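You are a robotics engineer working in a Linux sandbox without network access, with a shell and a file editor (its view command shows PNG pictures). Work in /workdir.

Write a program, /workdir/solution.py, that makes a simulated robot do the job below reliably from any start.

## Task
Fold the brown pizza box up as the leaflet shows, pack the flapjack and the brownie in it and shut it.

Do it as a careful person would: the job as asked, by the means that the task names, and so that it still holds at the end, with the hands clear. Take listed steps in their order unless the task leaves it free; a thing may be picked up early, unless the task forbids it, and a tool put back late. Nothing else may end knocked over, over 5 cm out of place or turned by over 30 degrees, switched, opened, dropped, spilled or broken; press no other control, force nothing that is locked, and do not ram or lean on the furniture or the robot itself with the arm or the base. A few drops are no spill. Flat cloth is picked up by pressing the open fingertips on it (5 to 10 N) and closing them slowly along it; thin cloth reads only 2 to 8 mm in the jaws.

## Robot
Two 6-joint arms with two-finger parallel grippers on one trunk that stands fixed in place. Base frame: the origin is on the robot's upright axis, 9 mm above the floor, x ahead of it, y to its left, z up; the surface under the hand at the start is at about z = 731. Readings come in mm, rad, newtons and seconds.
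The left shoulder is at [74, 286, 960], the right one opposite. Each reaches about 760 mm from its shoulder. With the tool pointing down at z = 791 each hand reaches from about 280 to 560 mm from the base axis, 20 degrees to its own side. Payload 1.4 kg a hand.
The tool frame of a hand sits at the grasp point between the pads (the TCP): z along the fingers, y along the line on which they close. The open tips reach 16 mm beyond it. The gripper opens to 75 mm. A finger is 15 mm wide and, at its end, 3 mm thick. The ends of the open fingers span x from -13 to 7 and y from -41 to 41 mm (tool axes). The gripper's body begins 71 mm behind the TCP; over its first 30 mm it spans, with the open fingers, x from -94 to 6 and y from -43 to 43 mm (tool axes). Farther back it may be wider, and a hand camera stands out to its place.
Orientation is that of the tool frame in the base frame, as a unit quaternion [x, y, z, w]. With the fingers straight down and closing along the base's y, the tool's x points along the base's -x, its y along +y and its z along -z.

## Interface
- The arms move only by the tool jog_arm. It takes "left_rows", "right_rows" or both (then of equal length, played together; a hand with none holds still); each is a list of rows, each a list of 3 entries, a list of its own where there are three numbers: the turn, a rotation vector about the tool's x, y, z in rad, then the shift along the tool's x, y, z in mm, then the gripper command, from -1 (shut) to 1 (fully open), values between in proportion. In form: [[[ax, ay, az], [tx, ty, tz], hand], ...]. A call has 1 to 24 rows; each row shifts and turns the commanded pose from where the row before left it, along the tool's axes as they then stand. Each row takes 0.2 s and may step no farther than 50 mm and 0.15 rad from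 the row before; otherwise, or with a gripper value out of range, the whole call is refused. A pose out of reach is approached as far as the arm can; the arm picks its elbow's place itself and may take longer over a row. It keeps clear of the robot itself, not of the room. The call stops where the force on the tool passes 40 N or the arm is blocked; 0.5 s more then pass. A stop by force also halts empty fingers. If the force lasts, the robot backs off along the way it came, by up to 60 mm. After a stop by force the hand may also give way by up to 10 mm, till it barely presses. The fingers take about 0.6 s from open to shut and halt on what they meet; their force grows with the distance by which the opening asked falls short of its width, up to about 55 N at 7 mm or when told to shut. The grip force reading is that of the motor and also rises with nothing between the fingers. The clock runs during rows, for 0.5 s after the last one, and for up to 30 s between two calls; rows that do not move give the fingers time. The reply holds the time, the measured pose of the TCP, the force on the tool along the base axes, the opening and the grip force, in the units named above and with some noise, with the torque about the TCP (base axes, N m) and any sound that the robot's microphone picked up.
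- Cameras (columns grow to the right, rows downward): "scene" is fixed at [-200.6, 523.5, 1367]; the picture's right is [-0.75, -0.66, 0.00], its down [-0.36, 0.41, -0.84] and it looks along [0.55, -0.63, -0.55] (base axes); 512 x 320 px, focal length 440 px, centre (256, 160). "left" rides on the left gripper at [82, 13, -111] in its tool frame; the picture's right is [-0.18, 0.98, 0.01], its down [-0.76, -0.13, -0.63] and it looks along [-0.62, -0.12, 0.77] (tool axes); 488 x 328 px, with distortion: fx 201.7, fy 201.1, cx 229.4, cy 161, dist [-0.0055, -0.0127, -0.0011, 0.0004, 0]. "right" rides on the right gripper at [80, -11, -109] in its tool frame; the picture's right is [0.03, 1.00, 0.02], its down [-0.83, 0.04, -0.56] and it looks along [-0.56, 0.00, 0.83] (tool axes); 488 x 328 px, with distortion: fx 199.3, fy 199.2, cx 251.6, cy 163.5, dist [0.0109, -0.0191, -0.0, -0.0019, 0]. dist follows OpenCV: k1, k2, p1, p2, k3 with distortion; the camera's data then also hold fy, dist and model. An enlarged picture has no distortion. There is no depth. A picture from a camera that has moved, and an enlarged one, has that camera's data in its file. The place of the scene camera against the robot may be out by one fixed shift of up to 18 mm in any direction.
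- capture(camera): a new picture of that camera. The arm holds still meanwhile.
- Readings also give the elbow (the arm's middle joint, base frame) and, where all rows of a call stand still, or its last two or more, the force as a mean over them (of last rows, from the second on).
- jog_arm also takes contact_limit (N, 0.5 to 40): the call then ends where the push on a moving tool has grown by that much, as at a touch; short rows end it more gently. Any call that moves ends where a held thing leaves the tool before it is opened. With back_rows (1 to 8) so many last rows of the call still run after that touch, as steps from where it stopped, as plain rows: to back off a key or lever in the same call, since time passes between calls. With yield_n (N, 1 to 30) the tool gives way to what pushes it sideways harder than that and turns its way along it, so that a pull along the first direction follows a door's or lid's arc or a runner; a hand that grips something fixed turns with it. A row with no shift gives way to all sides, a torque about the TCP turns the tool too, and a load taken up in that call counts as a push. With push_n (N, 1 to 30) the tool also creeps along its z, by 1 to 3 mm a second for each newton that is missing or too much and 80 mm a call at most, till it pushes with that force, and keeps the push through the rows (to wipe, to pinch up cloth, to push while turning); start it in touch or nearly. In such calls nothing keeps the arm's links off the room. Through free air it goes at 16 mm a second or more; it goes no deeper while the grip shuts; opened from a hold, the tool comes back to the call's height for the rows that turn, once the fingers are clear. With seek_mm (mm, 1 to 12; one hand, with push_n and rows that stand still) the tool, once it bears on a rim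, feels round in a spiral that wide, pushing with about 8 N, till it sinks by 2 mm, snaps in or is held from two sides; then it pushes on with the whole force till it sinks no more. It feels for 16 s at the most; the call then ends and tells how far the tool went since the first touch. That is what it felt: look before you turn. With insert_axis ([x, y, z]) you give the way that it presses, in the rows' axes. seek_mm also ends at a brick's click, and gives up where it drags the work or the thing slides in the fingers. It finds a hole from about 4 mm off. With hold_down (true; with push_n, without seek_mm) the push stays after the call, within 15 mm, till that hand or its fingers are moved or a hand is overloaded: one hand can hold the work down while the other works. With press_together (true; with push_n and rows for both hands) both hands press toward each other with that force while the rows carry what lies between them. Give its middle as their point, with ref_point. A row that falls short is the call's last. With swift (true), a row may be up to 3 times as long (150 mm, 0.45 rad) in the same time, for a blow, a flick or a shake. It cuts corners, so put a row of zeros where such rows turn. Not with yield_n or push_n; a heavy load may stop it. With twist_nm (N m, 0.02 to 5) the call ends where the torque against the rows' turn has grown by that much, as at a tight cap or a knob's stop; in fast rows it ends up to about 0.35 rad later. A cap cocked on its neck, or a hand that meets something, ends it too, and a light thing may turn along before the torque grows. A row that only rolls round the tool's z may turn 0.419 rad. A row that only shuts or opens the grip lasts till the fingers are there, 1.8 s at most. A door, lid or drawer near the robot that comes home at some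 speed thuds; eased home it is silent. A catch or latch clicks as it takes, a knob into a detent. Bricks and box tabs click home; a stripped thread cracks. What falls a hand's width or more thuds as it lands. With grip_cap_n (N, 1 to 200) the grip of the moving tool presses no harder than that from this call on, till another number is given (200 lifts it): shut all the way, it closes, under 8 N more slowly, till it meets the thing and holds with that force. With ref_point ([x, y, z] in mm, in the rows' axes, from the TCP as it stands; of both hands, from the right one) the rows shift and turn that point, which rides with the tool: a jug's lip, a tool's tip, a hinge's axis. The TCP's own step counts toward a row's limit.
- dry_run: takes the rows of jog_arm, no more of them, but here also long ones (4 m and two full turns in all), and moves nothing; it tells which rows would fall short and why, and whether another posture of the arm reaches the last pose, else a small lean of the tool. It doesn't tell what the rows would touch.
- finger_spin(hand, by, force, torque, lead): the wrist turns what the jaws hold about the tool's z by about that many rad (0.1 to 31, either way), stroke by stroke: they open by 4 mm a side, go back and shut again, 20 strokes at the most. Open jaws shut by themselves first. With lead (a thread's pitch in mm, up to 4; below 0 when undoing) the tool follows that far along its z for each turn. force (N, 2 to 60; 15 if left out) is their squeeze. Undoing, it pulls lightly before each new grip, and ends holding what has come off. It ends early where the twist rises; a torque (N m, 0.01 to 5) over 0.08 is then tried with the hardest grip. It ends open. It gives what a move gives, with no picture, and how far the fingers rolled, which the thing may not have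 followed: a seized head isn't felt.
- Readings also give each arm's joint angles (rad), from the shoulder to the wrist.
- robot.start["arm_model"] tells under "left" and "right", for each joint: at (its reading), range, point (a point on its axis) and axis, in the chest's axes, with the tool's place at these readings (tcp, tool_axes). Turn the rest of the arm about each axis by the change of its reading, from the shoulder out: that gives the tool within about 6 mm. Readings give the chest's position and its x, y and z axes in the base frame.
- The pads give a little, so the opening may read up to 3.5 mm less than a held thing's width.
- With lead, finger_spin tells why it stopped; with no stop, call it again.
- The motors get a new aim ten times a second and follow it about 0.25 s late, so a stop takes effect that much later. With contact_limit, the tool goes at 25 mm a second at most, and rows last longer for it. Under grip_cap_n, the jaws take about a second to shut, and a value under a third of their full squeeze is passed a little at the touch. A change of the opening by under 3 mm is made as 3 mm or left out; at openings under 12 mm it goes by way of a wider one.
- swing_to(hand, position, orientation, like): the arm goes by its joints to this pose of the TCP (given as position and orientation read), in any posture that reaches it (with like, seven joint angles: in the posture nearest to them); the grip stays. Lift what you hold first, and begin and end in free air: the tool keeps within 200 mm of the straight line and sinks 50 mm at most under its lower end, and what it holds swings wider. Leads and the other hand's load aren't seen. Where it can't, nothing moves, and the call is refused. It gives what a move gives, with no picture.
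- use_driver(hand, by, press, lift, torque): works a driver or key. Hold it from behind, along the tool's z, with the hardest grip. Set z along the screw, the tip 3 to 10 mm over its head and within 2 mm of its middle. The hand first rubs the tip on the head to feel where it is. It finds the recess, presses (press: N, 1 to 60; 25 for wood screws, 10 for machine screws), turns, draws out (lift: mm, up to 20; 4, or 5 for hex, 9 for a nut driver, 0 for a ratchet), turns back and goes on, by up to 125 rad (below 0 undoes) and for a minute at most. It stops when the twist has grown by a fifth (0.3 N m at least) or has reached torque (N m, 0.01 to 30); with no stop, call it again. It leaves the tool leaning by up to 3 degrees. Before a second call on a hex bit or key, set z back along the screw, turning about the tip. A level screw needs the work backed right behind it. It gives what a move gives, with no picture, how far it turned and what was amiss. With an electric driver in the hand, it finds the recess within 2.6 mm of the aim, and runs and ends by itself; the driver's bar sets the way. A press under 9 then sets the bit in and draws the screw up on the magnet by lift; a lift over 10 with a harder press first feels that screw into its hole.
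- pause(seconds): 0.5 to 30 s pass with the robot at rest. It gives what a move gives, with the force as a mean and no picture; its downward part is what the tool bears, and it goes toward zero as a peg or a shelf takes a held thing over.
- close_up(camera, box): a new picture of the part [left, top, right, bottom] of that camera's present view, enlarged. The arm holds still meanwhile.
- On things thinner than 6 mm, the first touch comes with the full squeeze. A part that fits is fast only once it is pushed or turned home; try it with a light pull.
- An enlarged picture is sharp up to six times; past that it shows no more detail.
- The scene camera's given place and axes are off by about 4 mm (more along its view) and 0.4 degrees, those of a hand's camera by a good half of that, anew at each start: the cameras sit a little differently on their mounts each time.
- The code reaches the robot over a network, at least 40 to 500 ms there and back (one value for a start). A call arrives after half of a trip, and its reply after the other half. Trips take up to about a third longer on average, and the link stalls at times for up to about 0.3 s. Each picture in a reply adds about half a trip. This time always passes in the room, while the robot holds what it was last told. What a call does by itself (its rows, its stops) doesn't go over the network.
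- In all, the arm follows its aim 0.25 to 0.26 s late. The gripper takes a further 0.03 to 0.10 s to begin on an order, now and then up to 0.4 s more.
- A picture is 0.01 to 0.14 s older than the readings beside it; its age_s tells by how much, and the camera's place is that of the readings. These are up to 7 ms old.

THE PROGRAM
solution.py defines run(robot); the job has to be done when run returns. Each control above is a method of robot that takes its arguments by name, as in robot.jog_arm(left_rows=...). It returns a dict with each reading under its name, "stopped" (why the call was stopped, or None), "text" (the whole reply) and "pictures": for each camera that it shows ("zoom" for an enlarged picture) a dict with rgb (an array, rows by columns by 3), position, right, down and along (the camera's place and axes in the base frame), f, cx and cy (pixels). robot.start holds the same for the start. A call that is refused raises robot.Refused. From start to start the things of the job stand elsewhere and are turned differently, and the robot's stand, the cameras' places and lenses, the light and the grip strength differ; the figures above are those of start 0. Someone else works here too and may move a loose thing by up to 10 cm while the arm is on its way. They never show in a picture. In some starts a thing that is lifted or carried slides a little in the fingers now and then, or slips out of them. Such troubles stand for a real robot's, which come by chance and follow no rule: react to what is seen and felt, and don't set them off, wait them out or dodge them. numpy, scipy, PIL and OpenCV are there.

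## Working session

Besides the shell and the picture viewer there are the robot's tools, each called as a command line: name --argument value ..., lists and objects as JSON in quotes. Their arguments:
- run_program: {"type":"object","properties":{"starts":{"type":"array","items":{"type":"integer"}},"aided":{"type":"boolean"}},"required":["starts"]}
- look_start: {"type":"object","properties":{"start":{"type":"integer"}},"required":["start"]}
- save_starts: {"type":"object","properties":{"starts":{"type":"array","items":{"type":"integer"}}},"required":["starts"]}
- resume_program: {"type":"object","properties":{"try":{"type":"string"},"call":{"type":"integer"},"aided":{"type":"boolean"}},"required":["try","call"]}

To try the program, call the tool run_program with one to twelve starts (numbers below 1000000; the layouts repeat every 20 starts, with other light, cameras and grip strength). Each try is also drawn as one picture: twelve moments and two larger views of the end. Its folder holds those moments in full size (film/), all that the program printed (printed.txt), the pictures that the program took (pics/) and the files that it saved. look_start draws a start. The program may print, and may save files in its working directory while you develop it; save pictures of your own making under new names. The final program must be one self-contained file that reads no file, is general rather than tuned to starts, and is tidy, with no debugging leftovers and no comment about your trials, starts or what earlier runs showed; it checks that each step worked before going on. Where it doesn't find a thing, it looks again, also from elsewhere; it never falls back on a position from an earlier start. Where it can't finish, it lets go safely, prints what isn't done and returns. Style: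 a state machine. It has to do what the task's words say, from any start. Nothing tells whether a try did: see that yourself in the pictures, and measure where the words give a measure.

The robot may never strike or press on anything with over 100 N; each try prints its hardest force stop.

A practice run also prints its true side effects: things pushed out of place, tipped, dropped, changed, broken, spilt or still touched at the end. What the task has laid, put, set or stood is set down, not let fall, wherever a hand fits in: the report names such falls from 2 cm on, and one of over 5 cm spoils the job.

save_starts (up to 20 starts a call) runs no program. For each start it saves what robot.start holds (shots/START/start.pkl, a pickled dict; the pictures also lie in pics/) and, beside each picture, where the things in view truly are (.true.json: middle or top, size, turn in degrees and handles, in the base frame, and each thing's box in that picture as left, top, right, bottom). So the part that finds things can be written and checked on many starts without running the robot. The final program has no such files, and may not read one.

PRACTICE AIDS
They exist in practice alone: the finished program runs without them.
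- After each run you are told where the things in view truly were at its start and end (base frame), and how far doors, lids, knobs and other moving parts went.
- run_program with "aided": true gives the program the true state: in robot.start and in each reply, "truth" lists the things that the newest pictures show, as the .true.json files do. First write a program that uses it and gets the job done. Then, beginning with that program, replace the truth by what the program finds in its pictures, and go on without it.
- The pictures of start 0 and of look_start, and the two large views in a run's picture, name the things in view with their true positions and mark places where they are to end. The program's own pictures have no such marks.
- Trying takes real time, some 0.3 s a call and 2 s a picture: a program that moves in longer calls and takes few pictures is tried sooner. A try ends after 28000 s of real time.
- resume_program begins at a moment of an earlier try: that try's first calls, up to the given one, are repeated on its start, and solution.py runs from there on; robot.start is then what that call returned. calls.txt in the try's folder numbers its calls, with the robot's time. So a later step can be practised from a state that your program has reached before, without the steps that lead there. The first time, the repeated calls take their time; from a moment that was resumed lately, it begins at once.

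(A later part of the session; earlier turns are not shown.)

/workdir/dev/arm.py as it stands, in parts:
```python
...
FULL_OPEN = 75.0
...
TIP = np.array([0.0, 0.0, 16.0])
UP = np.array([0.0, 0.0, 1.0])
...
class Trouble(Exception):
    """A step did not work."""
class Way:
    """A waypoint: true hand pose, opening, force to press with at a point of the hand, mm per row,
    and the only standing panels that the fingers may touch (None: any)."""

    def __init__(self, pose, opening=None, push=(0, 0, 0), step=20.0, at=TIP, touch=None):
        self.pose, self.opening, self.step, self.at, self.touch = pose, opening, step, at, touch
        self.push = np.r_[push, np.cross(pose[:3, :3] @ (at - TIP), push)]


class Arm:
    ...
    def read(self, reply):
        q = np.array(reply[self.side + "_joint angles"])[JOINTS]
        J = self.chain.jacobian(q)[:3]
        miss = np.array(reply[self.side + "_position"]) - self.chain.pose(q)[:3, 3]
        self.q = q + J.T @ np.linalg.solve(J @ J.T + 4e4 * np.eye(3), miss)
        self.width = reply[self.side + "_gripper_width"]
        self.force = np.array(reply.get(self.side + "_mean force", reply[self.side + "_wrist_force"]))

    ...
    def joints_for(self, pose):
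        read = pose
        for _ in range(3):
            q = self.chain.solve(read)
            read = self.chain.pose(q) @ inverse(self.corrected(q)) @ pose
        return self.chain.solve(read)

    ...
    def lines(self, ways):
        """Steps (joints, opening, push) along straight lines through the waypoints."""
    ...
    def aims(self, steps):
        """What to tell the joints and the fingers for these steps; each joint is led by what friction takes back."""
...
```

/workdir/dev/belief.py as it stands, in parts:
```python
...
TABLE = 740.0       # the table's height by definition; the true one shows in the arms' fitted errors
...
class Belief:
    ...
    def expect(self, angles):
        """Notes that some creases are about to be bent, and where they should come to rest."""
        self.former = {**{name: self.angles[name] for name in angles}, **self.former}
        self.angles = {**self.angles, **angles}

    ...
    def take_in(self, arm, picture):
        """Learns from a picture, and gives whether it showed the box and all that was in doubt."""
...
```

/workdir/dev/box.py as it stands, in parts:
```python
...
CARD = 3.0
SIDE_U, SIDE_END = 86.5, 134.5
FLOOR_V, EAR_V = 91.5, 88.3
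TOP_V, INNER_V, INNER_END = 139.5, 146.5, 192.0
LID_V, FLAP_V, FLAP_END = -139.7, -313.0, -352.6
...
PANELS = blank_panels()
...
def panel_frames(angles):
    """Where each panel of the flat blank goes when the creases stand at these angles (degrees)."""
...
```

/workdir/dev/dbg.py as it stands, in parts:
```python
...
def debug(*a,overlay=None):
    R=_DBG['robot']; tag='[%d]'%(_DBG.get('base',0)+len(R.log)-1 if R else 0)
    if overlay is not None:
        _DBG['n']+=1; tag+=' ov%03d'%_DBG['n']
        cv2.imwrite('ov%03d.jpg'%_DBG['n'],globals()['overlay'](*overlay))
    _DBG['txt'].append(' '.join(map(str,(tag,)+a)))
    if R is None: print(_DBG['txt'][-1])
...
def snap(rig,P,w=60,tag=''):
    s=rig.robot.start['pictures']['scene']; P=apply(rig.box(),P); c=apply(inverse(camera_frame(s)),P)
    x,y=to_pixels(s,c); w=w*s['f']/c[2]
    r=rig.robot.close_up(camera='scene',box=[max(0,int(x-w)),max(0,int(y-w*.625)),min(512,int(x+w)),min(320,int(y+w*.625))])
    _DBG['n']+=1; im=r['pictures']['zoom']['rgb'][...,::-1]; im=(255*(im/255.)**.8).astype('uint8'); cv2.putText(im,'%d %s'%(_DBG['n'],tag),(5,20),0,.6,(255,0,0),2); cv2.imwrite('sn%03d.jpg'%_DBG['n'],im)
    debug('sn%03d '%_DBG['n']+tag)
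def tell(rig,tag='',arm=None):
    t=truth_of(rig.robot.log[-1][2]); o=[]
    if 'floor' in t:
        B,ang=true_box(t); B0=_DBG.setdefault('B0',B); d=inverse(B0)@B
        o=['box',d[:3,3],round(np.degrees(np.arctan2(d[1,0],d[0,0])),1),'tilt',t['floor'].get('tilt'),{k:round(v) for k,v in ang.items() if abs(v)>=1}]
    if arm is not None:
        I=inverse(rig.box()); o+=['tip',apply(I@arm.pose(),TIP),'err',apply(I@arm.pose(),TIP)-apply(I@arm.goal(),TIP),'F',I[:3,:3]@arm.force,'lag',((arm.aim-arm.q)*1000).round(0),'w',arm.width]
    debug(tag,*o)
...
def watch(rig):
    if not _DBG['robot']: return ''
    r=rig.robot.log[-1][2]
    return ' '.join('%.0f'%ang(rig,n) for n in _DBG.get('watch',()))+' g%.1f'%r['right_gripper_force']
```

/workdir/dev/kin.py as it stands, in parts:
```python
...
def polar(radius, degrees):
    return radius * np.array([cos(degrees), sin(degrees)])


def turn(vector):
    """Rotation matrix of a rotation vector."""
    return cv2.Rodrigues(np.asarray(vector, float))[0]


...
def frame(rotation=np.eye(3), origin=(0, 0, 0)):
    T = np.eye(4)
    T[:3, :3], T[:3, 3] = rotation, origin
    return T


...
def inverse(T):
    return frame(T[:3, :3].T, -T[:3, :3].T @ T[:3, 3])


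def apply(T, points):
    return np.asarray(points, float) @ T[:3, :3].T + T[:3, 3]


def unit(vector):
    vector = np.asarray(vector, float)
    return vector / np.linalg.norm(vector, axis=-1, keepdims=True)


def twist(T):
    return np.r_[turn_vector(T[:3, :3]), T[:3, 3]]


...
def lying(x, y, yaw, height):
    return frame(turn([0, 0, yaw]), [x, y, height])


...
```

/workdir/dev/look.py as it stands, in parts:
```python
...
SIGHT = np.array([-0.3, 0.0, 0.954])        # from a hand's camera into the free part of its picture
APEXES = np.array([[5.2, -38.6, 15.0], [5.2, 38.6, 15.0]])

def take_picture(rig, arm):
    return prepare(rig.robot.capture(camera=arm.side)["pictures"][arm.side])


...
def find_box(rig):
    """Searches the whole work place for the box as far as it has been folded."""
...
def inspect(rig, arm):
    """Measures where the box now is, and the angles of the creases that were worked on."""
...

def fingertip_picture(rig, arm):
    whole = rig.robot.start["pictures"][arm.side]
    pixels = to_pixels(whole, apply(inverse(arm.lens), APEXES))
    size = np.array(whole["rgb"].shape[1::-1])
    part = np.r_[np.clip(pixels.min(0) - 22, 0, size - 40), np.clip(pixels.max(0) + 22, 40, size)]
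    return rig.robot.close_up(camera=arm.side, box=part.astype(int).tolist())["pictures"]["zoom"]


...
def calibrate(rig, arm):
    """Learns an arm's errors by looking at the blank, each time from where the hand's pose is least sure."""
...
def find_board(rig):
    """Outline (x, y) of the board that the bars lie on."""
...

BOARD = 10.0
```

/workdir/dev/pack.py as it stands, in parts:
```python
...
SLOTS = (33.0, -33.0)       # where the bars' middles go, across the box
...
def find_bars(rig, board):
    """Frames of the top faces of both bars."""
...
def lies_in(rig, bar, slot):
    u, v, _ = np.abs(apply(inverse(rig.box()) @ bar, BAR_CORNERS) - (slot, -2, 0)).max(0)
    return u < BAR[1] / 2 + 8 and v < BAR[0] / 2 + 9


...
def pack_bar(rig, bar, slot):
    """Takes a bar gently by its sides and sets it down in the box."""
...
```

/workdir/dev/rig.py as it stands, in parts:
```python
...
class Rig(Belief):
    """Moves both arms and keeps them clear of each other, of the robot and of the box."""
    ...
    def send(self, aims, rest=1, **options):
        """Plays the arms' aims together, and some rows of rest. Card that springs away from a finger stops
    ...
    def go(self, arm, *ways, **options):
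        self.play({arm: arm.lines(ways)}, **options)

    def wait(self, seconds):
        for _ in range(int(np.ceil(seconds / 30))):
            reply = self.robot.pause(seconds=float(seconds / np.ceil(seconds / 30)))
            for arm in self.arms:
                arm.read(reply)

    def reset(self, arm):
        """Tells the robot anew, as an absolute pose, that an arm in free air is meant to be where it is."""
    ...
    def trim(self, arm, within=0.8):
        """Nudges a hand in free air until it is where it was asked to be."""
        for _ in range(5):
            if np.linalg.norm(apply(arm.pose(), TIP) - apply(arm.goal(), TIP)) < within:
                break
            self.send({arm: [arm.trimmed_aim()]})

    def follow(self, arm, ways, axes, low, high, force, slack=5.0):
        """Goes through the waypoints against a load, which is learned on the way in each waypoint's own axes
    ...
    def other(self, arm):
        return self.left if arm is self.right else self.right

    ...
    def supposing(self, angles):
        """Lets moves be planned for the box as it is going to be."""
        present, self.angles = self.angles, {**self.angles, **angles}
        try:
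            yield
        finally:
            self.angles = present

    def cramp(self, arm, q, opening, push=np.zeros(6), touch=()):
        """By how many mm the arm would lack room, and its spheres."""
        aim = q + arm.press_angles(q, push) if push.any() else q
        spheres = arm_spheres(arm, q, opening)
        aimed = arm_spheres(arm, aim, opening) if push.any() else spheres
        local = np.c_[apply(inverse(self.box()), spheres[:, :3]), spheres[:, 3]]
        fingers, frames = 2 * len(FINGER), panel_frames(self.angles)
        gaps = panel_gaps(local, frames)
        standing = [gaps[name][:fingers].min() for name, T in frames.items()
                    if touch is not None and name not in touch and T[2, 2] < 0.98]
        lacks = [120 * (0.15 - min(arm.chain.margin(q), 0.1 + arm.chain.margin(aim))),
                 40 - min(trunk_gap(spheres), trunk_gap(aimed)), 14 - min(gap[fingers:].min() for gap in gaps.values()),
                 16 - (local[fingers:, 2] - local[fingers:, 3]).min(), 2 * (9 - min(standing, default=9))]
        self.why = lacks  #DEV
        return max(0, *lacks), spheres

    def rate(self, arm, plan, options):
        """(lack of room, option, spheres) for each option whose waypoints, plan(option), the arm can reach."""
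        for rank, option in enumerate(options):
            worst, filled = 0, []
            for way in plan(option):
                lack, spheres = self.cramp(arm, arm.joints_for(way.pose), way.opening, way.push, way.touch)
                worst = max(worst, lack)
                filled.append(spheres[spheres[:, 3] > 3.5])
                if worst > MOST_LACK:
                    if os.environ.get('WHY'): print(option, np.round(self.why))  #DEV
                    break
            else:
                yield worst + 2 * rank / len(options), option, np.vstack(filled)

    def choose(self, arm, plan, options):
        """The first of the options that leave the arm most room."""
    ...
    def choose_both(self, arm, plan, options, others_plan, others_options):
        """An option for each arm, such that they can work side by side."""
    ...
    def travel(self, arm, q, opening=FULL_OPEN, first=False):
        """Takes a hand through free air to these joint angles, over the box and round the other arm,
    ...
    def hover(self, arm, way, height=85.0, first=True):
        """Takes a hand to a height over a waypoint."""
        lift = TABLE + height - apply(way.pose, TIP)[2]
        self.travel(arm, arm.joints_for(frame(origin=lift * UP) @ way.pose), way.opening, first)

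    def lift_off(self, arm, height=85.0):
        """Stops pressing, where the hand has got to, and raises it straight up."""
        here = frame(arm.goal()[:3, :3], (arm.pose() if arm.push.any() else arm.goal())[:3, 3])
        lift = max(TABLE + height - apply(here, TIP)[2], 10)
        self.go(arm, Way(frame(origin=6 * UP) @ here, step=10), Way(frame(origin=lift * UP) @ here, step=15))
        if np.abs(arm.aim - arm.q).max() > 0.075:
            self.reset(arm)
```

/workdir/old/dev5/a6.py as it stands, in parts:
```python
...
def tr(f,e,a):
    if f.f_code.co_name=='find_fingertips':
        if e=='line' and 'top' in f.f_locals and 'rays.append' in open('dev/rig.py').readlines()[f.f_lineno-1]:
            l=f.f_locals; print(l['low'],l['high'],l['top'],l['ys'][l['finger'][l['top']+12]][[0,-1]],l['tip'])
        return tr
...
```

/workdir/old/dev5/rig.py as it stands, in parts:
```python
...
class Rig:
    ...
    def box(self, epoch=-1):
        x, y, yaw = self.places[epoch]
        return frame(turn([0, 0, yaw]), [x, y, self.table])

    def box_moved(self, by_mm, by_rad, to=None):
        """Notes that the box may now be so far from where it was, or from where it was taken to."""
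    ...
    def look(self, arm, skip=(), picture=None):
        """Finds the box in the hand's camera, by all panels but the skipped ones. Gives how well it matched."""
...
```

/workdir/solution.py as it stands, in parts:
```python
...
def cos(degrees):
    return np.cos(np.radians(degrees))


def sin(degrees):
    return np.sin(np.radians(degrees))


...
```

```bash
cd /workdir && rm dev/e10.py dev/e11.py && cat > dev/fold.py <<'E'
from look import *  #DEV

CREASE_MOMENT = 200.0       # N mm that it takes to bend a long crease
TILTS = (0, 10, -10, 20, -20, 30, -30, 40, -40)
FRONT = ("front", "top", "inner")
WALL = SIDE_END - SIDE_U
SHUT = 1.0
HEEL = np.array([-94.0, 0.0, -71.0])        # the corner of the gripper's body


def depth_of(name):
    _, point, direction, outline = PANELS[name]
    return np.sort((np.array(outline) - point) @ direction)[-5 if name == "inner" else -1]


def sprung_back(angle):
    """About where a crease comes to rest after it was bent so far."""
    return 0.57 * (angle - 8)


def on_panel(radius, angle):
    """Place (outward from the crease, above the table) on the outer face of a panel at this angle."""
    return polar(radius, angle) + CARD / 2 * np.array([sin(angle), 1 - cos(angle)])


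class Stance:
    """A way for a hand to stand astride a crease that lies on the table, with an outer and an inner finger."""

    def __init__(self, rig, name, along=0, tilt=0, facing=1, lean=0):
        self.rig, self.name, self.along, self.tilt, self.facing, self.lean = rig, name, along, tilt, facing, lean

    def __repr__(self): return str((self.name, self.along, self.tilt, self.facing, self.lean))  #DEV

    def axes(self):
        """Outward, up and along the crease, from the table under it."""
        _, point, direction, _ = PANELS[self.name]
        out = np.array([*direction, 0.0])
        along = np.cross(out, UP)
        return self.rig.box() @ frame(np.c_[out, UP, along], np.r_[point, 0] + self.along * np.abs(along))

    def finger(self, width, which=1):
        """The lower inner corner of the outer (1) or inner (-1) fingertip, in the hand's axes."""
        return TIP + [-5 * np.sign(self.tilt * self.facing), which * self.facing * width / 2, 0]

    def way(self, place, lean, width, push=(0, 0), which=1, opening=None, step=5.0, touch=None):
        """That fingertip at a place (outward, up), the hand's top leaning outward by some degrees."""
        axes, at = self.axes(), self.finger(width, which)
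        y, z = self.facing * np.array([cos(lean), -sin(lean), 0]), -np.array([sin(lean), cos(lean), 0])
        R = np.c_[np.cross(y, z), y, z] @ turn([0, np.radians(self.tilt) * self.facing, 0])
        return Way(axes @ frame(R, np.r_[place, 0] - R @ at), width if opening is None else opening,
                   axes[:3, :2] @ push, step, at, touch)

    def leading(self, place, push=(0, 0), step=5.0, width=SHUT):
        """The back of the inner fingertip at a place."""
        return self.way(place + np.array([2.5, 0]), self.lean, width, push, -1, step=step)

    def swing_axes(self, angle):
        """Onward, toward the crease and along it, for a panel at this angle."""
        return self.axes()[:3, :3] @ turn([0, 0, np.radians(angle + 90)])

    def on_edge(self, shape, bite):
        """The place that lies a bite past the inner wall's edge, for these angles of the three front creases."""
        T = inverse(self.axes()) @ self.rig.box() @ panel_frames(dict(zip(FRONT, shape)))["inner"]
        return apply(T, (0, INNER_END, 0))[:2] - polar(bite, max(90 - self.lean, sum(shape)))


def stances(rig, name, alongs=(0,), leans=(0,)):
    return [Stance(rig, name, along, tilt, facing, lean)
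            for tilt, lean, along, facing in product(TILTS, leans, alongs, (1, -1))]


def pressing_pose(rig, place, heading, tilt, facing, height=CARD):
    """Both open fingertips on a place of the blank, the hand's top tilted toward a heading."""
    back = np.array([cos(heading), sin(heading), 0])
    z = -cos(tilt) * UP - sin(tilt) * back
    y = facing * np.cross(UP, back)
    R = np.c_[np.cross(y, z), y, z]
    return rig.box() @ frame(R, np.r_[place, height] - R @ (TIP - [4 * facing * (tilt > 0), 0, 0]))


def pressing_options(arm, places):
    sign = 1 if arm.side == "left" else -1
    return [(place, sign * heading, tilt, facing) for tilt, place, heading, facing
            in product((0, 15, 30, 40, 50), places, (90, 115, 65, 140, 40, 180), (1, -1))]


def press_down(rig, arm, way):
    rig.go(arm, Way(frame(origin=12 * UP) @ way.pose, step=15), Way(way.pose, step=4),
           Way(way.pose, push=-4 * UP, step=2), Way(way.pose, push=way.push[:3], step=8))


def take_stand(rig, arm, plan, options, places, force, angles=None):
    """Brings the working hand over its first waypoint and has the other one press the box down at one of the
    places, out of the way of the panels at these angles. Gives the option that was chosen."""
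    def hold(option):
        return [Way(pressing_pose(rig, *option), 50, -force * UP, touch=()), Way(pressing_pose(rig, *option, 85), 50)]

    holder = rig.other(arm)
    with rig.supposing(angles or {}):
        option, holding = rig.choose_both(arm, plan, options, hold, pressing_options(holder, places))
    approach(rig, arm, plan(option)[0])
    rig.hover(holder, hold(holding)[0], first=False)
    press_down(rig, holder, hold(holding)[0])
    return option


def drag_box(rig, arm, to):
    """Slides the box toward a place (x, y, yaw) with the open fingertips pressed on its floor."""
    def plan(option):
        shift = lying(*to, TABLE) @ inverse(rig.box())
        pose, above = pressing_pose(rig, *option), pressing_pose(rig, *option, 85)
        return [Way(pose, FULL_OPEN, -10 * UP, touch=()), Way(shift @ pose, FULL_OPEN, -10 * UP, carried=True),
                Way(above, FULL_OPEN), Way(shift @ above, FULL_OPEN, carried=True)]

    option = rig.choose(arm, plan, pressing_options(arm, [(0, -40), (0, 0)]))
    approach(rig, arm, plan(option)[0])
    first, last = plan(option)[:2]
    press_down(rig, arm, first)
    before = arm.pose()
    push = 6 * unit(last.pose[:3, 3] - first.pose[:3, 3] + 1e-3) - 10 * UP
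    rig.go(arm, Way(first.pose, push=push), Way(last.pose, push=push, step=6), last)
    moved = arm.pose() @ inverse(before) @ rig.box()
    rig.box_moved(6, 0.04, [*moved[:2, 3], np.arctan2(moved[1, 0], moved[0, 0])])
    rig.lift_off(arm)


def pry_up(rig, arm, name, grip):
    """Lifts a flat panel's edge off the table: the inner finger holds the blank down, the outer one pinches
    the edge, and the hand rolls about the inner one."""
    depth, load = depth_of(name), (-5, -26)
    foot = (depth + 6 - FULL_OPEN, CARD)

    def rolled(stance, angle, span):
        reach = on_panel(depth, angle) - (depth - span, CARD)
        lean = -np.degrees(np.arctan2(reach[1], reach[0]))
        return stance.way(foot, lean, np.linalg.norm(reach), load, -1, opening=50, step=4.5)

    def plan(stance):
        return [stance.way(foot, 3, FULL_OPEN, (0, load[1]), -1, step=8, touch=()), rolled(stance, 45, 69),
                stance.way((foot[0], 85), 3, FULL_OPEN, which=-1)]

    stance = rig.choose(arm, plan, stances(rig, name, (0,) if name == "inner" else (0, -25, 25)))
    approach(rig, arm, plan(stance)[0])
    rig.expect({name: 20})
    rig.go(arm, stance.way((foot[0], 10), 4, FULL_OPEN, which=-1, step=12))
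    rig.trim(arm)
    rig.go(arm, stance.way(foot, 3, FULL_OPEN, which=-1, step=3), plan(stance)[0])
    rig.go(arm, stance.way(foot, 2.5, 69, load, -1, opening=50, step=100), rest=5, grip_cap_n=grip)
    span, caught = arm.width, arm.width > 60
    debug("pry", name, grip, span)  #DEV
    ways = [rolled(stance, angle, span) for angle in (15, 30, 45, 45)] if caught else []
    lean = -25 if caught else 2
    rig.go(arm, *ways, stance.way(foot, lean, span - 5, (0, -4), -1, opening=50, step=12),
           stance.way((foot[0], 8), lean, FULL_OPEN, which=-1))
    rig.lift_off(arm)


def bend_over(rig, arm, name, alongs, holds, to_angle, dwell):
    """Pushes a panel whose edge is off the table round its crease and keeps it there for some seconds,
    while the other hand holds the blank."""
    depth, begin, width = depth_of(name), rig.angles[name], 45
    bite = min(depth * sin(begin), 14)

    def at(stance, angle, push=0.0):
        place = on_panel(depth, angle) - (0, bite) if angle < 80 else on_panel(depth - 13, angle)
        return stance.way(place, stance.lean, width, polar(push, angle + 90))

    def behind(stance, height):
        return stance.way((depth * cos(begin) + 7, height), stance.lean, width, step=12)

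    def plan(stance):
        return [behind(stance, 85), at(stance, begin, 6), at(stance, 90, 8), at(stance, to_angle, 14)]

    stance = take_stand(rig, arm, plan, stances(rig, name, alongs, (12, 5)), holds, 18)
    rig.expect({name: max(sprung_back(to_angle), begin + 5)})
    low = depth * sin(begin) - bite
    rig.go(arm, behind(stance, low + 6))
    rig.trim(arm, 1.5)
    rig.go(arm, stance.way((depth * cos(begin) + 2, low), stance.lean, width, (0, -2 * (low < 2))))
    angles = np.linspace(to_angle, begin + 8, max(int((to_angle - begin) / 16), 0) + 1)[::-1]
    rig.follow(arm, [at(stance, angle) for angle in angles], map(stance.swing_axes, angles),
               (3, 0, -2), (20, 4, 2), (CREASE_MOMENT / depth, 3 * (begin < 50), 0))
    debug("bent", name, watch(rig))  #DEV
    rig.wait(dwell)
    rig.go(arm, *[at(stance, angle) for angle in np.linspace(to_angle, 0.48 * to_angle + 8, 4)])
    rig.lift_off(arm)
    rig.lift_off(rig.other(arm))


def ear_way(rig, name, angle, heading, tilt, lift=0.0):
    """Shut fingertips against the outer face of an ear that stands on its side wall."""
    _, (u, v), (_, end), _ = PANELS[name]
    T = panel_frames({**rig.angles, name: angle})[name]
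    tip = apply(T, [np.sign(u) * (SIDE_U + 27), v + end * 36, -5])
    z = -cos(tilt) * UP - sin(tilt) * np.array([0, end, 0])
    y = unit(np.cross(z, [cos(heading), sin(heading), 0]))
    R = np.c_[np.cross(y, z), y, z]
    return Way(rig.box() @ frame(R, tip + lift * UP - R @ (TIP + [3, 0, 0])), SHUT, step=7)


def tuck_ear(rig, arm, name, to_angle):
    """Swings an ear into the box while the other hand holds it."""
    angles = [*np.linspace(rig.angles[name] - 20, to_angle, 9), to_angle - 25, to_angle - 50]

    def plan(option):
        return [ear_way(rig, name, angles[0], *option, 55)] + [ear_way(rig, name, a, *option) for a in angles[:9:4]]

    outward = 0 if name.endswith("+") else 180
    options = [(outward + off, tilt) for tilt in (0, 15, 25) for off in (0, 30, -30, 60, -60, 90, -90, 135, -135, 180)]
    option = take_stand(rig, arm, plan, options, [(0, -55 * PANELS[name][2][1])], 12)
    rig.expect({name: sprung_back(to_angle)})
    ways = [ear_way(rig, name, angle, *option) for angle in angles]
    rig.go(arm, *ways[:9], grip_cap_n=200)
    rig.trim(arm, 3)
    debug("ear", name, watch(rig))  #DEV
    rig.go(arm, *ways[9:])
    rig.lift_off(arm)
    rig.lift_off(rig.other(arm))


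def front_shape(rig):
    return [rig.angles[name] for name in FRONT]


def rolling(stance, shape):
    """The inner finger on the inner wall, and the outer one clear behind the front wall."""
    place = stance.on_edge(shape, 10)
    return stance.leading(place, width=max((12 - place[0]) / cos(stance.lean), SHUT))


def stand_before_front(rig, along):
    def plan(stance):
        return ([stance.leading((110, 85)), stance.leading(stance.on_edge(shape, 0) + (10, 0)), stance.way((2, 17), 0, 18)]
                + [rolling(stance, bent) for bent in ((60, 20, 20), (95, 40, 40))])

    shape = front_shape(rig)
    options = [stance for stance in stances(rig, "front", (along,), (24,)) if stance.facing == 1 or not along]
    return take_stand(rig, rig.left, plan, options, [(0, -45), (-25, -45), (0, -125)], 16, dict.fromkeys(FRONT, 90))


def lift_front(rig):
    """Takes the inner wall's edge, which is just off the table, and lifts the whole front by it."""
    arm, stance = rig.left, stand_before_front(rig, 0)
    edge = stance.on_edge(front_shape(rig), 0)[0]
    rig.expect({"front": 16, "top": 5, "inner": rig.angles["inner"]})
    rig.go(arm, stance.leading((edge + 10, 8), step=12), grip_cap_n=200)
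    rig.trim(arm, 1.5)
    rig.go(arm, stance.leading((edge + 3, 1), (0, -2)), stance.leading((edge + 1, 1), (-3, 0)))
    angles = (10, 20, 30, 40, 50)
    rig.follow(arm, [stance.leading(polar(edge - 1 - angle / 12, angle)) for angle in angles],
               map(stance.swing_axes, angles), (1, 0, -2), (8, 3, 2), (2, 2, 0))
    rig.go(arm, stance.leading(polar(100, 30)), stance.leading((115, 30)))
    rig.lift_off(arm)
    rig.lift_off(rig.right)


def raise_front(rig):
    """Pushes the front wall upright by the inner wall, and curls the two creases on top of it."""
    arm, stance = rig.left, stand_before_front(rig, 0)
    touch = stance.on_edge(front_shape(rig), 11)
    shapes = [(25, 8, 18), (42, 8, 18), (60, 8, 18), (78, 8, 18), (94, 10, 20), (99, 24, 26), (100, 38, 34)]
    shapes = [shape for shape in shapes if shape[0] > min(rig.angles["front"] + 5, 90)]
    rig.expect({"front": 58, "top": 20, "inner": 22})
    rig.go(arm, stance.leading(touch + (8, 0), step=12), grip_cap_n=200)
    rig.trim(arm, 1.5)
    rig.go(arm, stance.leading(touch, (-1.5, 0)))
    rig.follow(arm, [stance.leading(stance.on_edge(shape, 11)) for shape in shapes],
               [stance.swing_axes(sum(shape)) for shape in shapes], (1, -3, -2), (9, 1.5, 2), (2, 1, 0))
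    rig.go(arm, stance.leading((0, 88)), stance.leading((50, 80)), stance.leading((70, 95)))
    rig.lift_off(arm, 120)
    rig.lift_off(rig.right)


def roll_and_lock(rig):
    """Rolls the inner wall down over the ears, pinches both walls together, and presses on their ridge with the
    gripper's heel till the tabs click into their slots. Gives whether they did."""
    arm, stance = rig.left, stand_before_front(rig, -55)
    touch = stance.on_edge(front_shape(rig), 10)
    shapes = [(70, 26, 26), (78, 33, 35), (81, 39, 46), (82, 44, 58), (83, 46, 74), (85, 48, 89), (88, 52, 104)]
    shapes = [shape for shape in shapes if sum(shape) > min(sum(front_shape(rig)), 200)]
    rig.expect({"front": 62, "top": 30, "inner": 55})
    rig.go(arm, stance.leading(touch + (10, 4), step=12), grip_cap_n=200)
    rig.trim(arm, 1.5)
    rolled = rig.follow(arm, [rolling(stance, shape) for shape in shapes],
                        [stance.swing_axes(sum(shape)) for shape in shapes], (1, 0, -2), (20, 2.5, 2), (3, 0.5, 0))
    rig.heard = ""
    if rolled == len(shapes):
        rig.go(arm, stance.way((6, 17), 8, 22, (0, -1), step=3))
        rig.go(arm, stance.way((1.5, 15), 0, 10, (-1, 0), opening=9), rest=4)
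        tell(rig, 'pinched', arm)  #DEV
        rig.lift_off(rig.right)
        upright, stance.tilt = stance.tilt, 27
        heeled = stance.way((1.5, 12), 0, 10, opening=9, step=3)
        rig.go(arm, heeled)
        for force in range(5, 36, 5):
            if "click" not in rig.heard:
                rig.go(arm, Way(heeled.pose, 9, -min(force, 32) * UP, 5, HEEL), rest=2)
                tell(rig, 'F %d' % force, arm)  #DEV
        stance.tilt = upright
        rig.go(arm, heeled, stance.way((1.5, 15), 0, 10, opening=9), stance.way((8, 20), 0, 24), rest=3)
    else:
        rig.go(arm, *[rolling(stance, shape) for shape in shapes[rolled::-1]], stance.leading(touch + (15, 10)))
    rig.lift_off(arm, 115)
    rig.lift_off(rig.right)
    return "click" in rig.heard


def lid_end(rig, radius=LID_V - FLAP_V, lid=None):
    """A place on the lid, from the back wall's foot."""
    back = rig.angles["back"]
    return polar(WALL, back) + polar(radius, back + (rig.angles["lid"] if lid is None else lid))


def lift_lid(rig):
    """Swings the flat lid up by the overhang of its flap, so that its end stays off the table."""
    radius = LID_V - FLAP_V + 0.45 * depth_of("flap") * cos(rig.angles["flap"])

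    def plan(stance):
        return ([stance.leading((250, 85)), stance.leading((250, 9), step=12), stance.leading((WALL + radius + 4, 8))]
                + [stance.leading(lid_end(rig, radius, lid), step=10) for lid in (7, 18, 30, 42, 54, 64)])

    stance = take_stand(rig, rig.right, plan, stances(rig, "back", leans=(54, 46)), [(0, 12)], 14)
    ways = plan(stance)
    rig.expect({"lid": 20, "back": 0})
    rig.go(rig.right, ways[1], grip_cap_n=200)
    rig.trim(rig.right, 1.5)
    rig.go(rig.right, *ways[2:])
    debug("lid", watch(rig))  #DEV
    rig.go(rig.right, *ways[-2:3:-1], stance.leading((255, 45), step=10))
    rig.lift_off(rig.right, 130)
    rig.lift_off(rig.left)


def raise_back(rig):
    """Reaches under the lid with shut fingers, wedges them under its crease and pushes the back wall upright."""
    arm, begin = rig.right, rig.angles["back"]

    def plan(stance):
        return [stance.leading((255, 85)), stance.leading((235, 14)), stance.leading((50, 5)),
                stance.leading(on_panel(40, 92), (-8, 0))]

    stance = take_stand(rig, arm, plan, stances(rig, "back", leans=(54, 50)), [(0, 12)], 22, {"back": 90, "lid": 20})
    rig.expect({"back": 33, "lid": 22})
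    under = [(WALL, 0) + polar(*place) for place in ((147, 5), (145, 25), (135, 45), (110, 62), (25, 62))]
    rig.go(arm, stance.leading((250, 14), step=15), *[stance.leading(place, step=14) for place in under], grip_cap_n=200)
    if begin < 8:
        rig.trim(arm, 1.5)
        rig.go(arm, stance.way((56, 0), stance.lean, SHUT, (0, -3)), stance.way((51, 0), stance.lean, SHUT, (-6, -2), step=4))
    angles = [angle for angle in (10, 22, 36, 50, 64, 78, 92) if angle > min(begin, 60)]
    rig.follow(arm, [stance.leading(polar(50, a) + (0, 3) if a < 30 else on_panel(44, a)) for a in angles],
               map(stance.swing_axes, angles), (2, 1, -2), (11, 6, 2), (4, 6, 0))
    rig.wait(10)
    rig.go(arm, stance.leading(polar(44, 60), step=8), stance.leading((70, 35), step=12), stance.leading((200, 70), step=20))
    rig.lift_off(rig.left)


def shut_lid(rig):
    """The right hand pushes the back wall upright with one finger and lays the lid over with the other. The left
    one backs the box meanwhile, then pushes the flap in behind the front wall, and the lid is pressed home."""
    left, right = rig.arms

    def backing(stance):
        return [stance.leading((16, 85)), stance.leading((16, 32), step=12), stance.way((20, 56), 12, SHUT)]

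    def closing(stance):
        return [stance.way((150, 45), stance.lean, 30, step=15), stance.way((2, 36), stance.lean, FULL_OPEN),
                stance.way((2, 36), 10, FULL_OPEN, (-6, -10))]

    def laid_over(lean, push):
        way = back.way((1, 37), lean, FULL_OPEN, push)
        return Way(way.pose, FULL_OPEN, way.push[:3], 5, back.finger(FULL_OPEN, -1))

    with rig.supposing({"back": 90, "lid": 90}):
        front = rig.choose(left, backing, stances(rig, "front", leans=(38,)))
        back = rig.choose(right, closing, stances(rig, "back", leans=(66, 58)))
    approach(rig, left, backing(front)[0])
    rig.travel(right, right.joints_for(closing(back)[0].pose), 30)
    rig.expect({"back": 88, "lid": 93, "flap": 85})
    rig.go(left, backing(front)[1], grip_cap_n=200)
    rig.trim(left, 2)
    rig.go(left, front.leading((1, 32), (-1, 0)))
    rig.go(right, *[back.way((out, 30), back.lean, FULL_OPEN, step=9) for out in (110, 45)], grip_cap_n=200)
    rig.go(right, *[back.way(on_panel(37, a), back.lean, FULL_OPEN, polar(a / 18, a + 90), step=3) for a in (55, 70, 82, 92)])
    tell(rig, 'upright', right)  #DEV
    rig.go(right, *[back.way((1, 37), lean, FULL_OPEN, (-6, 0), step=4) for lean in (48, 34, 20)], rest=3)
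    rig.go(right, back.way((1, 37), 20, FULL_OPEN, (-1, 0)))
    tell(rig, 'eased', right)  #DEV
    rig.go(left, front.leading((18, 36)))
    front.lean = 12
    rig.go(left, front.leading((22, 56)))
    rig.trim(left, 1.5)
    snap(rig, (0, 40, 50), 200)  #DEV
    rig.follow(left, [front.leading((out, 56)) for out in (8, 0, -6, -11)], [front.swing_axes(90)] * 4,
               (0, -1, -2), (8, 1, 2), (1, 0, 0), 2.5)
    tell(rig, 'pushed', left)  #DEV
    snap(rig, (0, 40, 50), 200)  #DEV
    for lean, force in ((16, 2), (13, 5)):
        rig.go(right, laid_over(lean, (-3, -force)))
    tell(rig, 'pressed', right)  #DEV
    rig.go(left, front.leading((-8, 56)), front.leading((15, 58)))
    for force in (5, 8):
        rig.go(right, laid_over(8, (-1, -force)))
    tell(rig, 'home', right)  #DEV
    rig.go(right, back.way((1, 37), 8, FULL_OPEN), back.way((12, 45), 8, FULL_OPEN))
    rig.lift_off(right, 110)
    rig.lift_off(left, 110)
E
python3 - <<'E'
import re
p='dev/arm.py'; s=open(p).read()
s=s.replace('''    """A waypoint: true hand pose, opening, force to press with at a point of the hand, mm per row,
    and the only standing panels that the fingers may touch (None: any)."""

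    def __init__(self, pose, opening=None, push=(0, 0, 0), step=20.0, at=TIP, touch=None):
        self.pose, self.opening, self.step, self.at, self.touch = pose, opening, step, at, touch
''','''    """A waypoint: true hand pose, opening, force to press with at a point of the hand, mm per row, the only
    standing panels that the fingers may touch (None: any), and whether the box has been carried along."""

    def __init__(self, pose, opening=None, push=(0, 0, 0), step=20.0, at=TIP, touch=None, carried=False):
        self.pose, self.opening, self.step, self.at, self.touch, self.carried = pose, opening, step, at, touch, carried
''')
open(p,'w').write(s)
p='dev/rig.py'; s=open(p).read()
s=s.replace("def cramp(self, arm, q, opening, push=np.zeros(6), touch=()):","def cramp(self, arm, q, opening, push=np.zeros(6), touch=(), carried=False):")
s=s.replace("return max(0, *lacks), spheres","return max(0, *lacks[:2 if carried else None]), spheres")
s=s.replace("way.opening, way.push, way.touch)","way.opening, way.push, way.touch, way.carried)")
s+='''
    def back_out(self, arm):
        """Lets go of the card and draws a hand back along its fingers till it is above the box."""
        here = arm.pose()
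        length = (TABLE + 100 - apply(here, TIP)[2]) / max(-here[2, 2], 0.6)
        if length > 20:
            ways = [Way(here, min(arm.width + 14, FULL_OPEN), step=4), Way(here @ frame(origin=-length * UP), step=8)]
            self.send({arm: arm.aims(arm.lines(ways))})
        self.reset(arm)
'''
open(p,'w').write(s)
p='dev/look.py'; s=open(p).read()
s=s.replace('''def fingertip_picture''','''def approach(rig, arm, way):
    """Takes a hand over a waypoint, and makes sure from there that the box still is where it was."""
    was = rig.box()
    rig.hover(arm, way)
    if not rig.take_in(arm, take_picture(rig, arm)):
        inspect(rig, arm)
        if np.abs(twist(inverse(was) @ rig.box()) * [0, 0, 150, 1, 1, 0]).max() > 8:
            raise Trouble("the box has been moved")
        rig.hover(arm, way)


def fingertip_picture''')
s=s.replace('''

BOARD = 10.0
''','').replace("APEXES = np","BOARD = 10.0\nAPEXES = np",1)
open(p,'w').write(s)
E
cat > dev/job.py <<'E'
from fold import *  #DEV
from pack import *  #DEV
from collections import Counter

PRY_GRIPS = (17, 20, 14, 18, 22, 16)
MOST_TURNS = 16

# Where the middle of the box's floor has to lie (x, y, yaw in degrees: least, most) for both hands to have room.
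ZONES = {
    "side+": ((335, -215, -12), (385, -130, 12)),
    "side-": ((385, -215, -12), (420, -130, 12)),
    "ears": ((340, -205, -8), (385, -130, 8)),
    "front": ((340, -205, -8), (385, -130, 8)),
    "lid": ((345, -110, -6), (385, -70, 6)),
}
# For each panel that is bent over: where along it the hand may work, and where the other one may hold the blank.
GRIPS = {
    "side+": ((-30, -55), [(-45, 60)]),
    "side-": ((-30, -55), [(25, 60), (0, 75)]),
    "wing+": ((25, 0), [(-45, -195), (-45, -175)]),
    "wing-": ((25, 0, -20), [(35, -180), (15, -170)]),
    "flap": ((0, 25), [(-35, -200), (-35, -185)]),
}


class Job:
    """The state machine. A state goes by what was last measured: it gives True if its step is done, and otherwise
    makes one stroke toward that and measures again."""

    def __init__(self, robot):
        self.rig = Rig(robot)
        self.board, self.nearest, self.strokes = None, None, Counter()
        self.state, self.turns, self.upset = 0, 0, False

    STATES = (
        ("survey", "find the box and the board"),
        ("sides", "fold up the sides"),
        ("ears", "fold in the ears"),
        ("front_wall", "fold up the front wall"),
        ("inner_wall", "roll in the inner wall and lock its tabs"),
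        ("lid_edges", "fold up the lid's wings and flap"),
        ("back_wall", "fold up the back wall"),
        ("pack", "pack the flapjack and the brownie"),
        ("shut", "shut the lid"),
    )

    def run(self):
        while self.state < len(self.STATES) and self.turns < MOST_TURNS:
            self.turns += 1
            try:
                if self.upset:
                    self.recover()
                if getattr(self, self.STATES[self.state][0])():
                    self.state, self.turns = self.state + 1, 0
                    stage_done(self)  #DEV
            except (Trouble, self.rig.robot.Refused) as trouble:
                troubled(trouble)  #DEV
                print("While trying to %s: %s" % (self.STATES[self.state][1], trouble))
                self.upset = True
        self.finish()

    def recover(self):
        for arm in self.rig.arms:
            self.rig.back_out(arm)
        if self.board is not None:
            inspect(self.rig, self.rig.right)
        self.upset = False

    def finish(self):
        for move, arm in product((self.rig.back_out, self.rig.park)[not self.upset:], self.rig.arms):
            try:
                move(arm)
            except (Trouble, self.rig.robot.Refused) as trouble:
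                print("While clearing the hands: %s" % trouble)
        undone = [words for _, words in self.STATES[self.state:]]
        print("Not done: %s." % "; ".join(undone) if undone else "The box is folded, packed and shut.")

    # Helpers of the states

    def count(self, *stroke):
        """How often this stroke has been made before."""
        self.strokes[stroke] += 1
        return self.strokes[stroke] - 1

    def in_place(self, zone, reach):
        """Gives whether the box lies in a zone, with room for this reach before it, and else drags it there."""
        rig, (low, high) = self.rig, np.array(ZONES[zone]) * [1, 1, np.pi / 180]
        inset = np.array([12, 12, 0.08])
        low[0] = max(low[0], self.nearest + 55)
        high[0] = max(high[0], low[0] + 2 * inset[0])
        high[1] = min(high[1], self.board[:, 1].min() - reach)
        low[1] = min(low[1], high[1] - 2 * inset[1])
        place = rig.places[-1]
        if (np.clip(place, low, high) == place).all() or self.count("drag", zone) > 4:
            return True
        drag_box(rig, rig.right, np.clip(place, low + inset, high - inset))
        inspect(rig, rig.right)
        return False

    def stands(self, name, least, angles, dwells, zone, reach):
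        """Gives whether a panel rests at least this steeply, and else bends it, farther and longer each time."""
        rig, bends = self.rig, self.strokes["bend", name]
        if rig.angles[name] >= least - 2 * max(bends - 1, 0):
            return True
        if self.in_place(zone, reach):
            if rig.angles[name] < 13:
                self.pry(name)
            else:
                nth = min(bends, len(angles) - 1)
                bend_over(rig, rig.right, name, *GRIPS[name], angles[nth], dwells[nth])
                inspect(rig, rig.right)
                self.strokes["bend", name] += rig.angles[name] > 0.6 * least
        return False

    def pry(self, name):
        pry_up(self.rig, self.rig.right, name, PRY_GRIPS[self.count("pry", name) % len(PRY_GRIPS)])
        inspect(self.rig, self.rig.right)

    # States

    def survey(self):
        rig = self.rig
        find_box(rig)
        calibrate(rig, rig.right)
        calibrate(rig, rig.left)
        self.board = find_board(rig)
        self.nearest = apply(rig.box(), [(-SIDE_END, v, 0) for v in (-EAR_V, EAR_V)])[:, 0].min()
        return True

    def sides(self):
        return all(self.stands(name, 76, (147, 150), (60, 150), name, INNER_END + 12) for name in ("side+", "side-"))

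    def ears(self):
        rig = self.rig
        for arm, name in ((rig.right, "back ear+"), (rig.right, "back ear-"), (rig.left, "front ear+"), (rig.left, "front ear-")):
            if rig.angles[name] < 66:
                if self.in_place("ears", INNER_END + 12):
                    tuck_ear(rig, arm, name, min(145 + 8 * self.count("tuck", name), 161))
                    inspect(rig, arm)
                return False
        return True

    def front_wall(self):
        rig = self.rig
        if rig.angles["front"] > 45:
            return True
        if self.in_place("front", INNER_END + 22):
            height = Stance(rig, "front").on_edge(front_shape(rig), 0)[1]
            if height < 6.5:
                self.pry("inner")
            else:
                (lift_front if height < 24 else raise_front)(rig)
                inspect(rig, rig.left)
        return False

    def inner_wall(self):
        rig = self.rig
        if rig.rigid:
            return True
        if self.in_place("lid", FLOOR_V + 45):
            if roll_and_lock(rig):
                rig.angles.update(LOCKED)
                rig.former, rig.rigid = {}, tuple(LOCKED)
            inspect(rig, rig.left)
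        return False

    def lid_edges(self):
        return (all(self.stands(name, 88, (163, 168), (10, 60), "lid", FLOOR_V + 10) for name in ("wing+", "wing-"))
                and self.stands("flap", 50, (120, 132, 144), (0, 0, 0), "lid", FLOOR_V + 10))

    def back_wall(self):
        rig = self.rig
        if rig.angles["back"] > 22:
            return True
        if self.in_place("lid", FLOOR_V + 10):
            (lift_lid if lid_end(rig)[1] < 30 else raise_back)(rig)
            inspect(rig, rig.left)
        return False

    def pack(self):
        rig = self.rig
        bars = find_bars(rig, self.board)
        loose = [bar for bar in bars if not any(lies_in(rig, bar, slot) for slot in SLOTS)]
        if not loose:
            return True
        pack_bar(rig, loose[0], next(slot for slot in SLOTS if not any(lies_in(rig, bar, slot) for bar in bars)))
        inspect(rig, rig.left)
        return False

    def shut(self):
        rig = self.rig
        if rig.angles["back"] > 78 and abs(rig.angles["back"] + rig.angles["lid"] - 182) < 6:
            return True
        shut_lid(rig)
        rig.wait(5)
        inspect(rig, rig.left)
        return False


LOCKED = dict.fromkeys(FRONT + ("side+", "side-", "front ear+", "front ear-"), 90.0)


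def run(robot):
    Job(robot).run()
E
grep -h "F 25\|F 30\|^\[2[78][0-9]\]  box" runs/043_start9/debug.txt | head -5 | cut -c1-330; tail -2 runs/049_start9/debug.txt | cut -c1-400
```

```text
[274] F 25 box [-11.8  62.5   5.5] 6.7 tilt 3 {'front ear-': 90, 'inner': 99, 'front': 90, 'top': 81, 'back ear-': 75, 'back': 1, 'side-': 89, 'back ear+': 81, 'front ear+': 90, 'side+': 89} tip [-57.5  86.8  17.6] err [ 1.9 -1.2  3.2] F [-0.8  0.9 28.6] lag [ -7. 156.  84. -76. -20.  -5.] w 9.6
[275] F 30 box [-11.8  62.5   5.2] 6.7 tilt 3 {'front ear-': 90, 'inner': 96, 'front': 90, 'top': 85, 'back ear-': 75, 'side-': 89, 'back ear+': 81, 'front ear+': 90, 'side+': 89} tip [-58.1  86.9  15.6] err [ 1.3 -1.1  1.2] F [-1.3 -1.9 31.8] lag [ -8. 182.  94. -84. -19.  -4.] w 9.6
[279]  box [-25.   67.3   0.5] 7.1 tilt 0 {'top': 87, 'front ear-': 90, 'inner': 92, 'front': 89, 'back ear+': 81, 'back ear-': 75, 'side-': 89, 'front ear+': 90, 'side+': 89}
[286]  box [-13.   74.1   0.7] 6.8 tilt 0 {'back ear+': 81, 'back ear-': 75, 'side+': 89, 'side-': 89, 'top': 87, 'inner': 92, 'front': 89, 'front ear+': 90, 'front ear-': 90}
[522] sn011 
[522] checkpoint s_shut call 522
```

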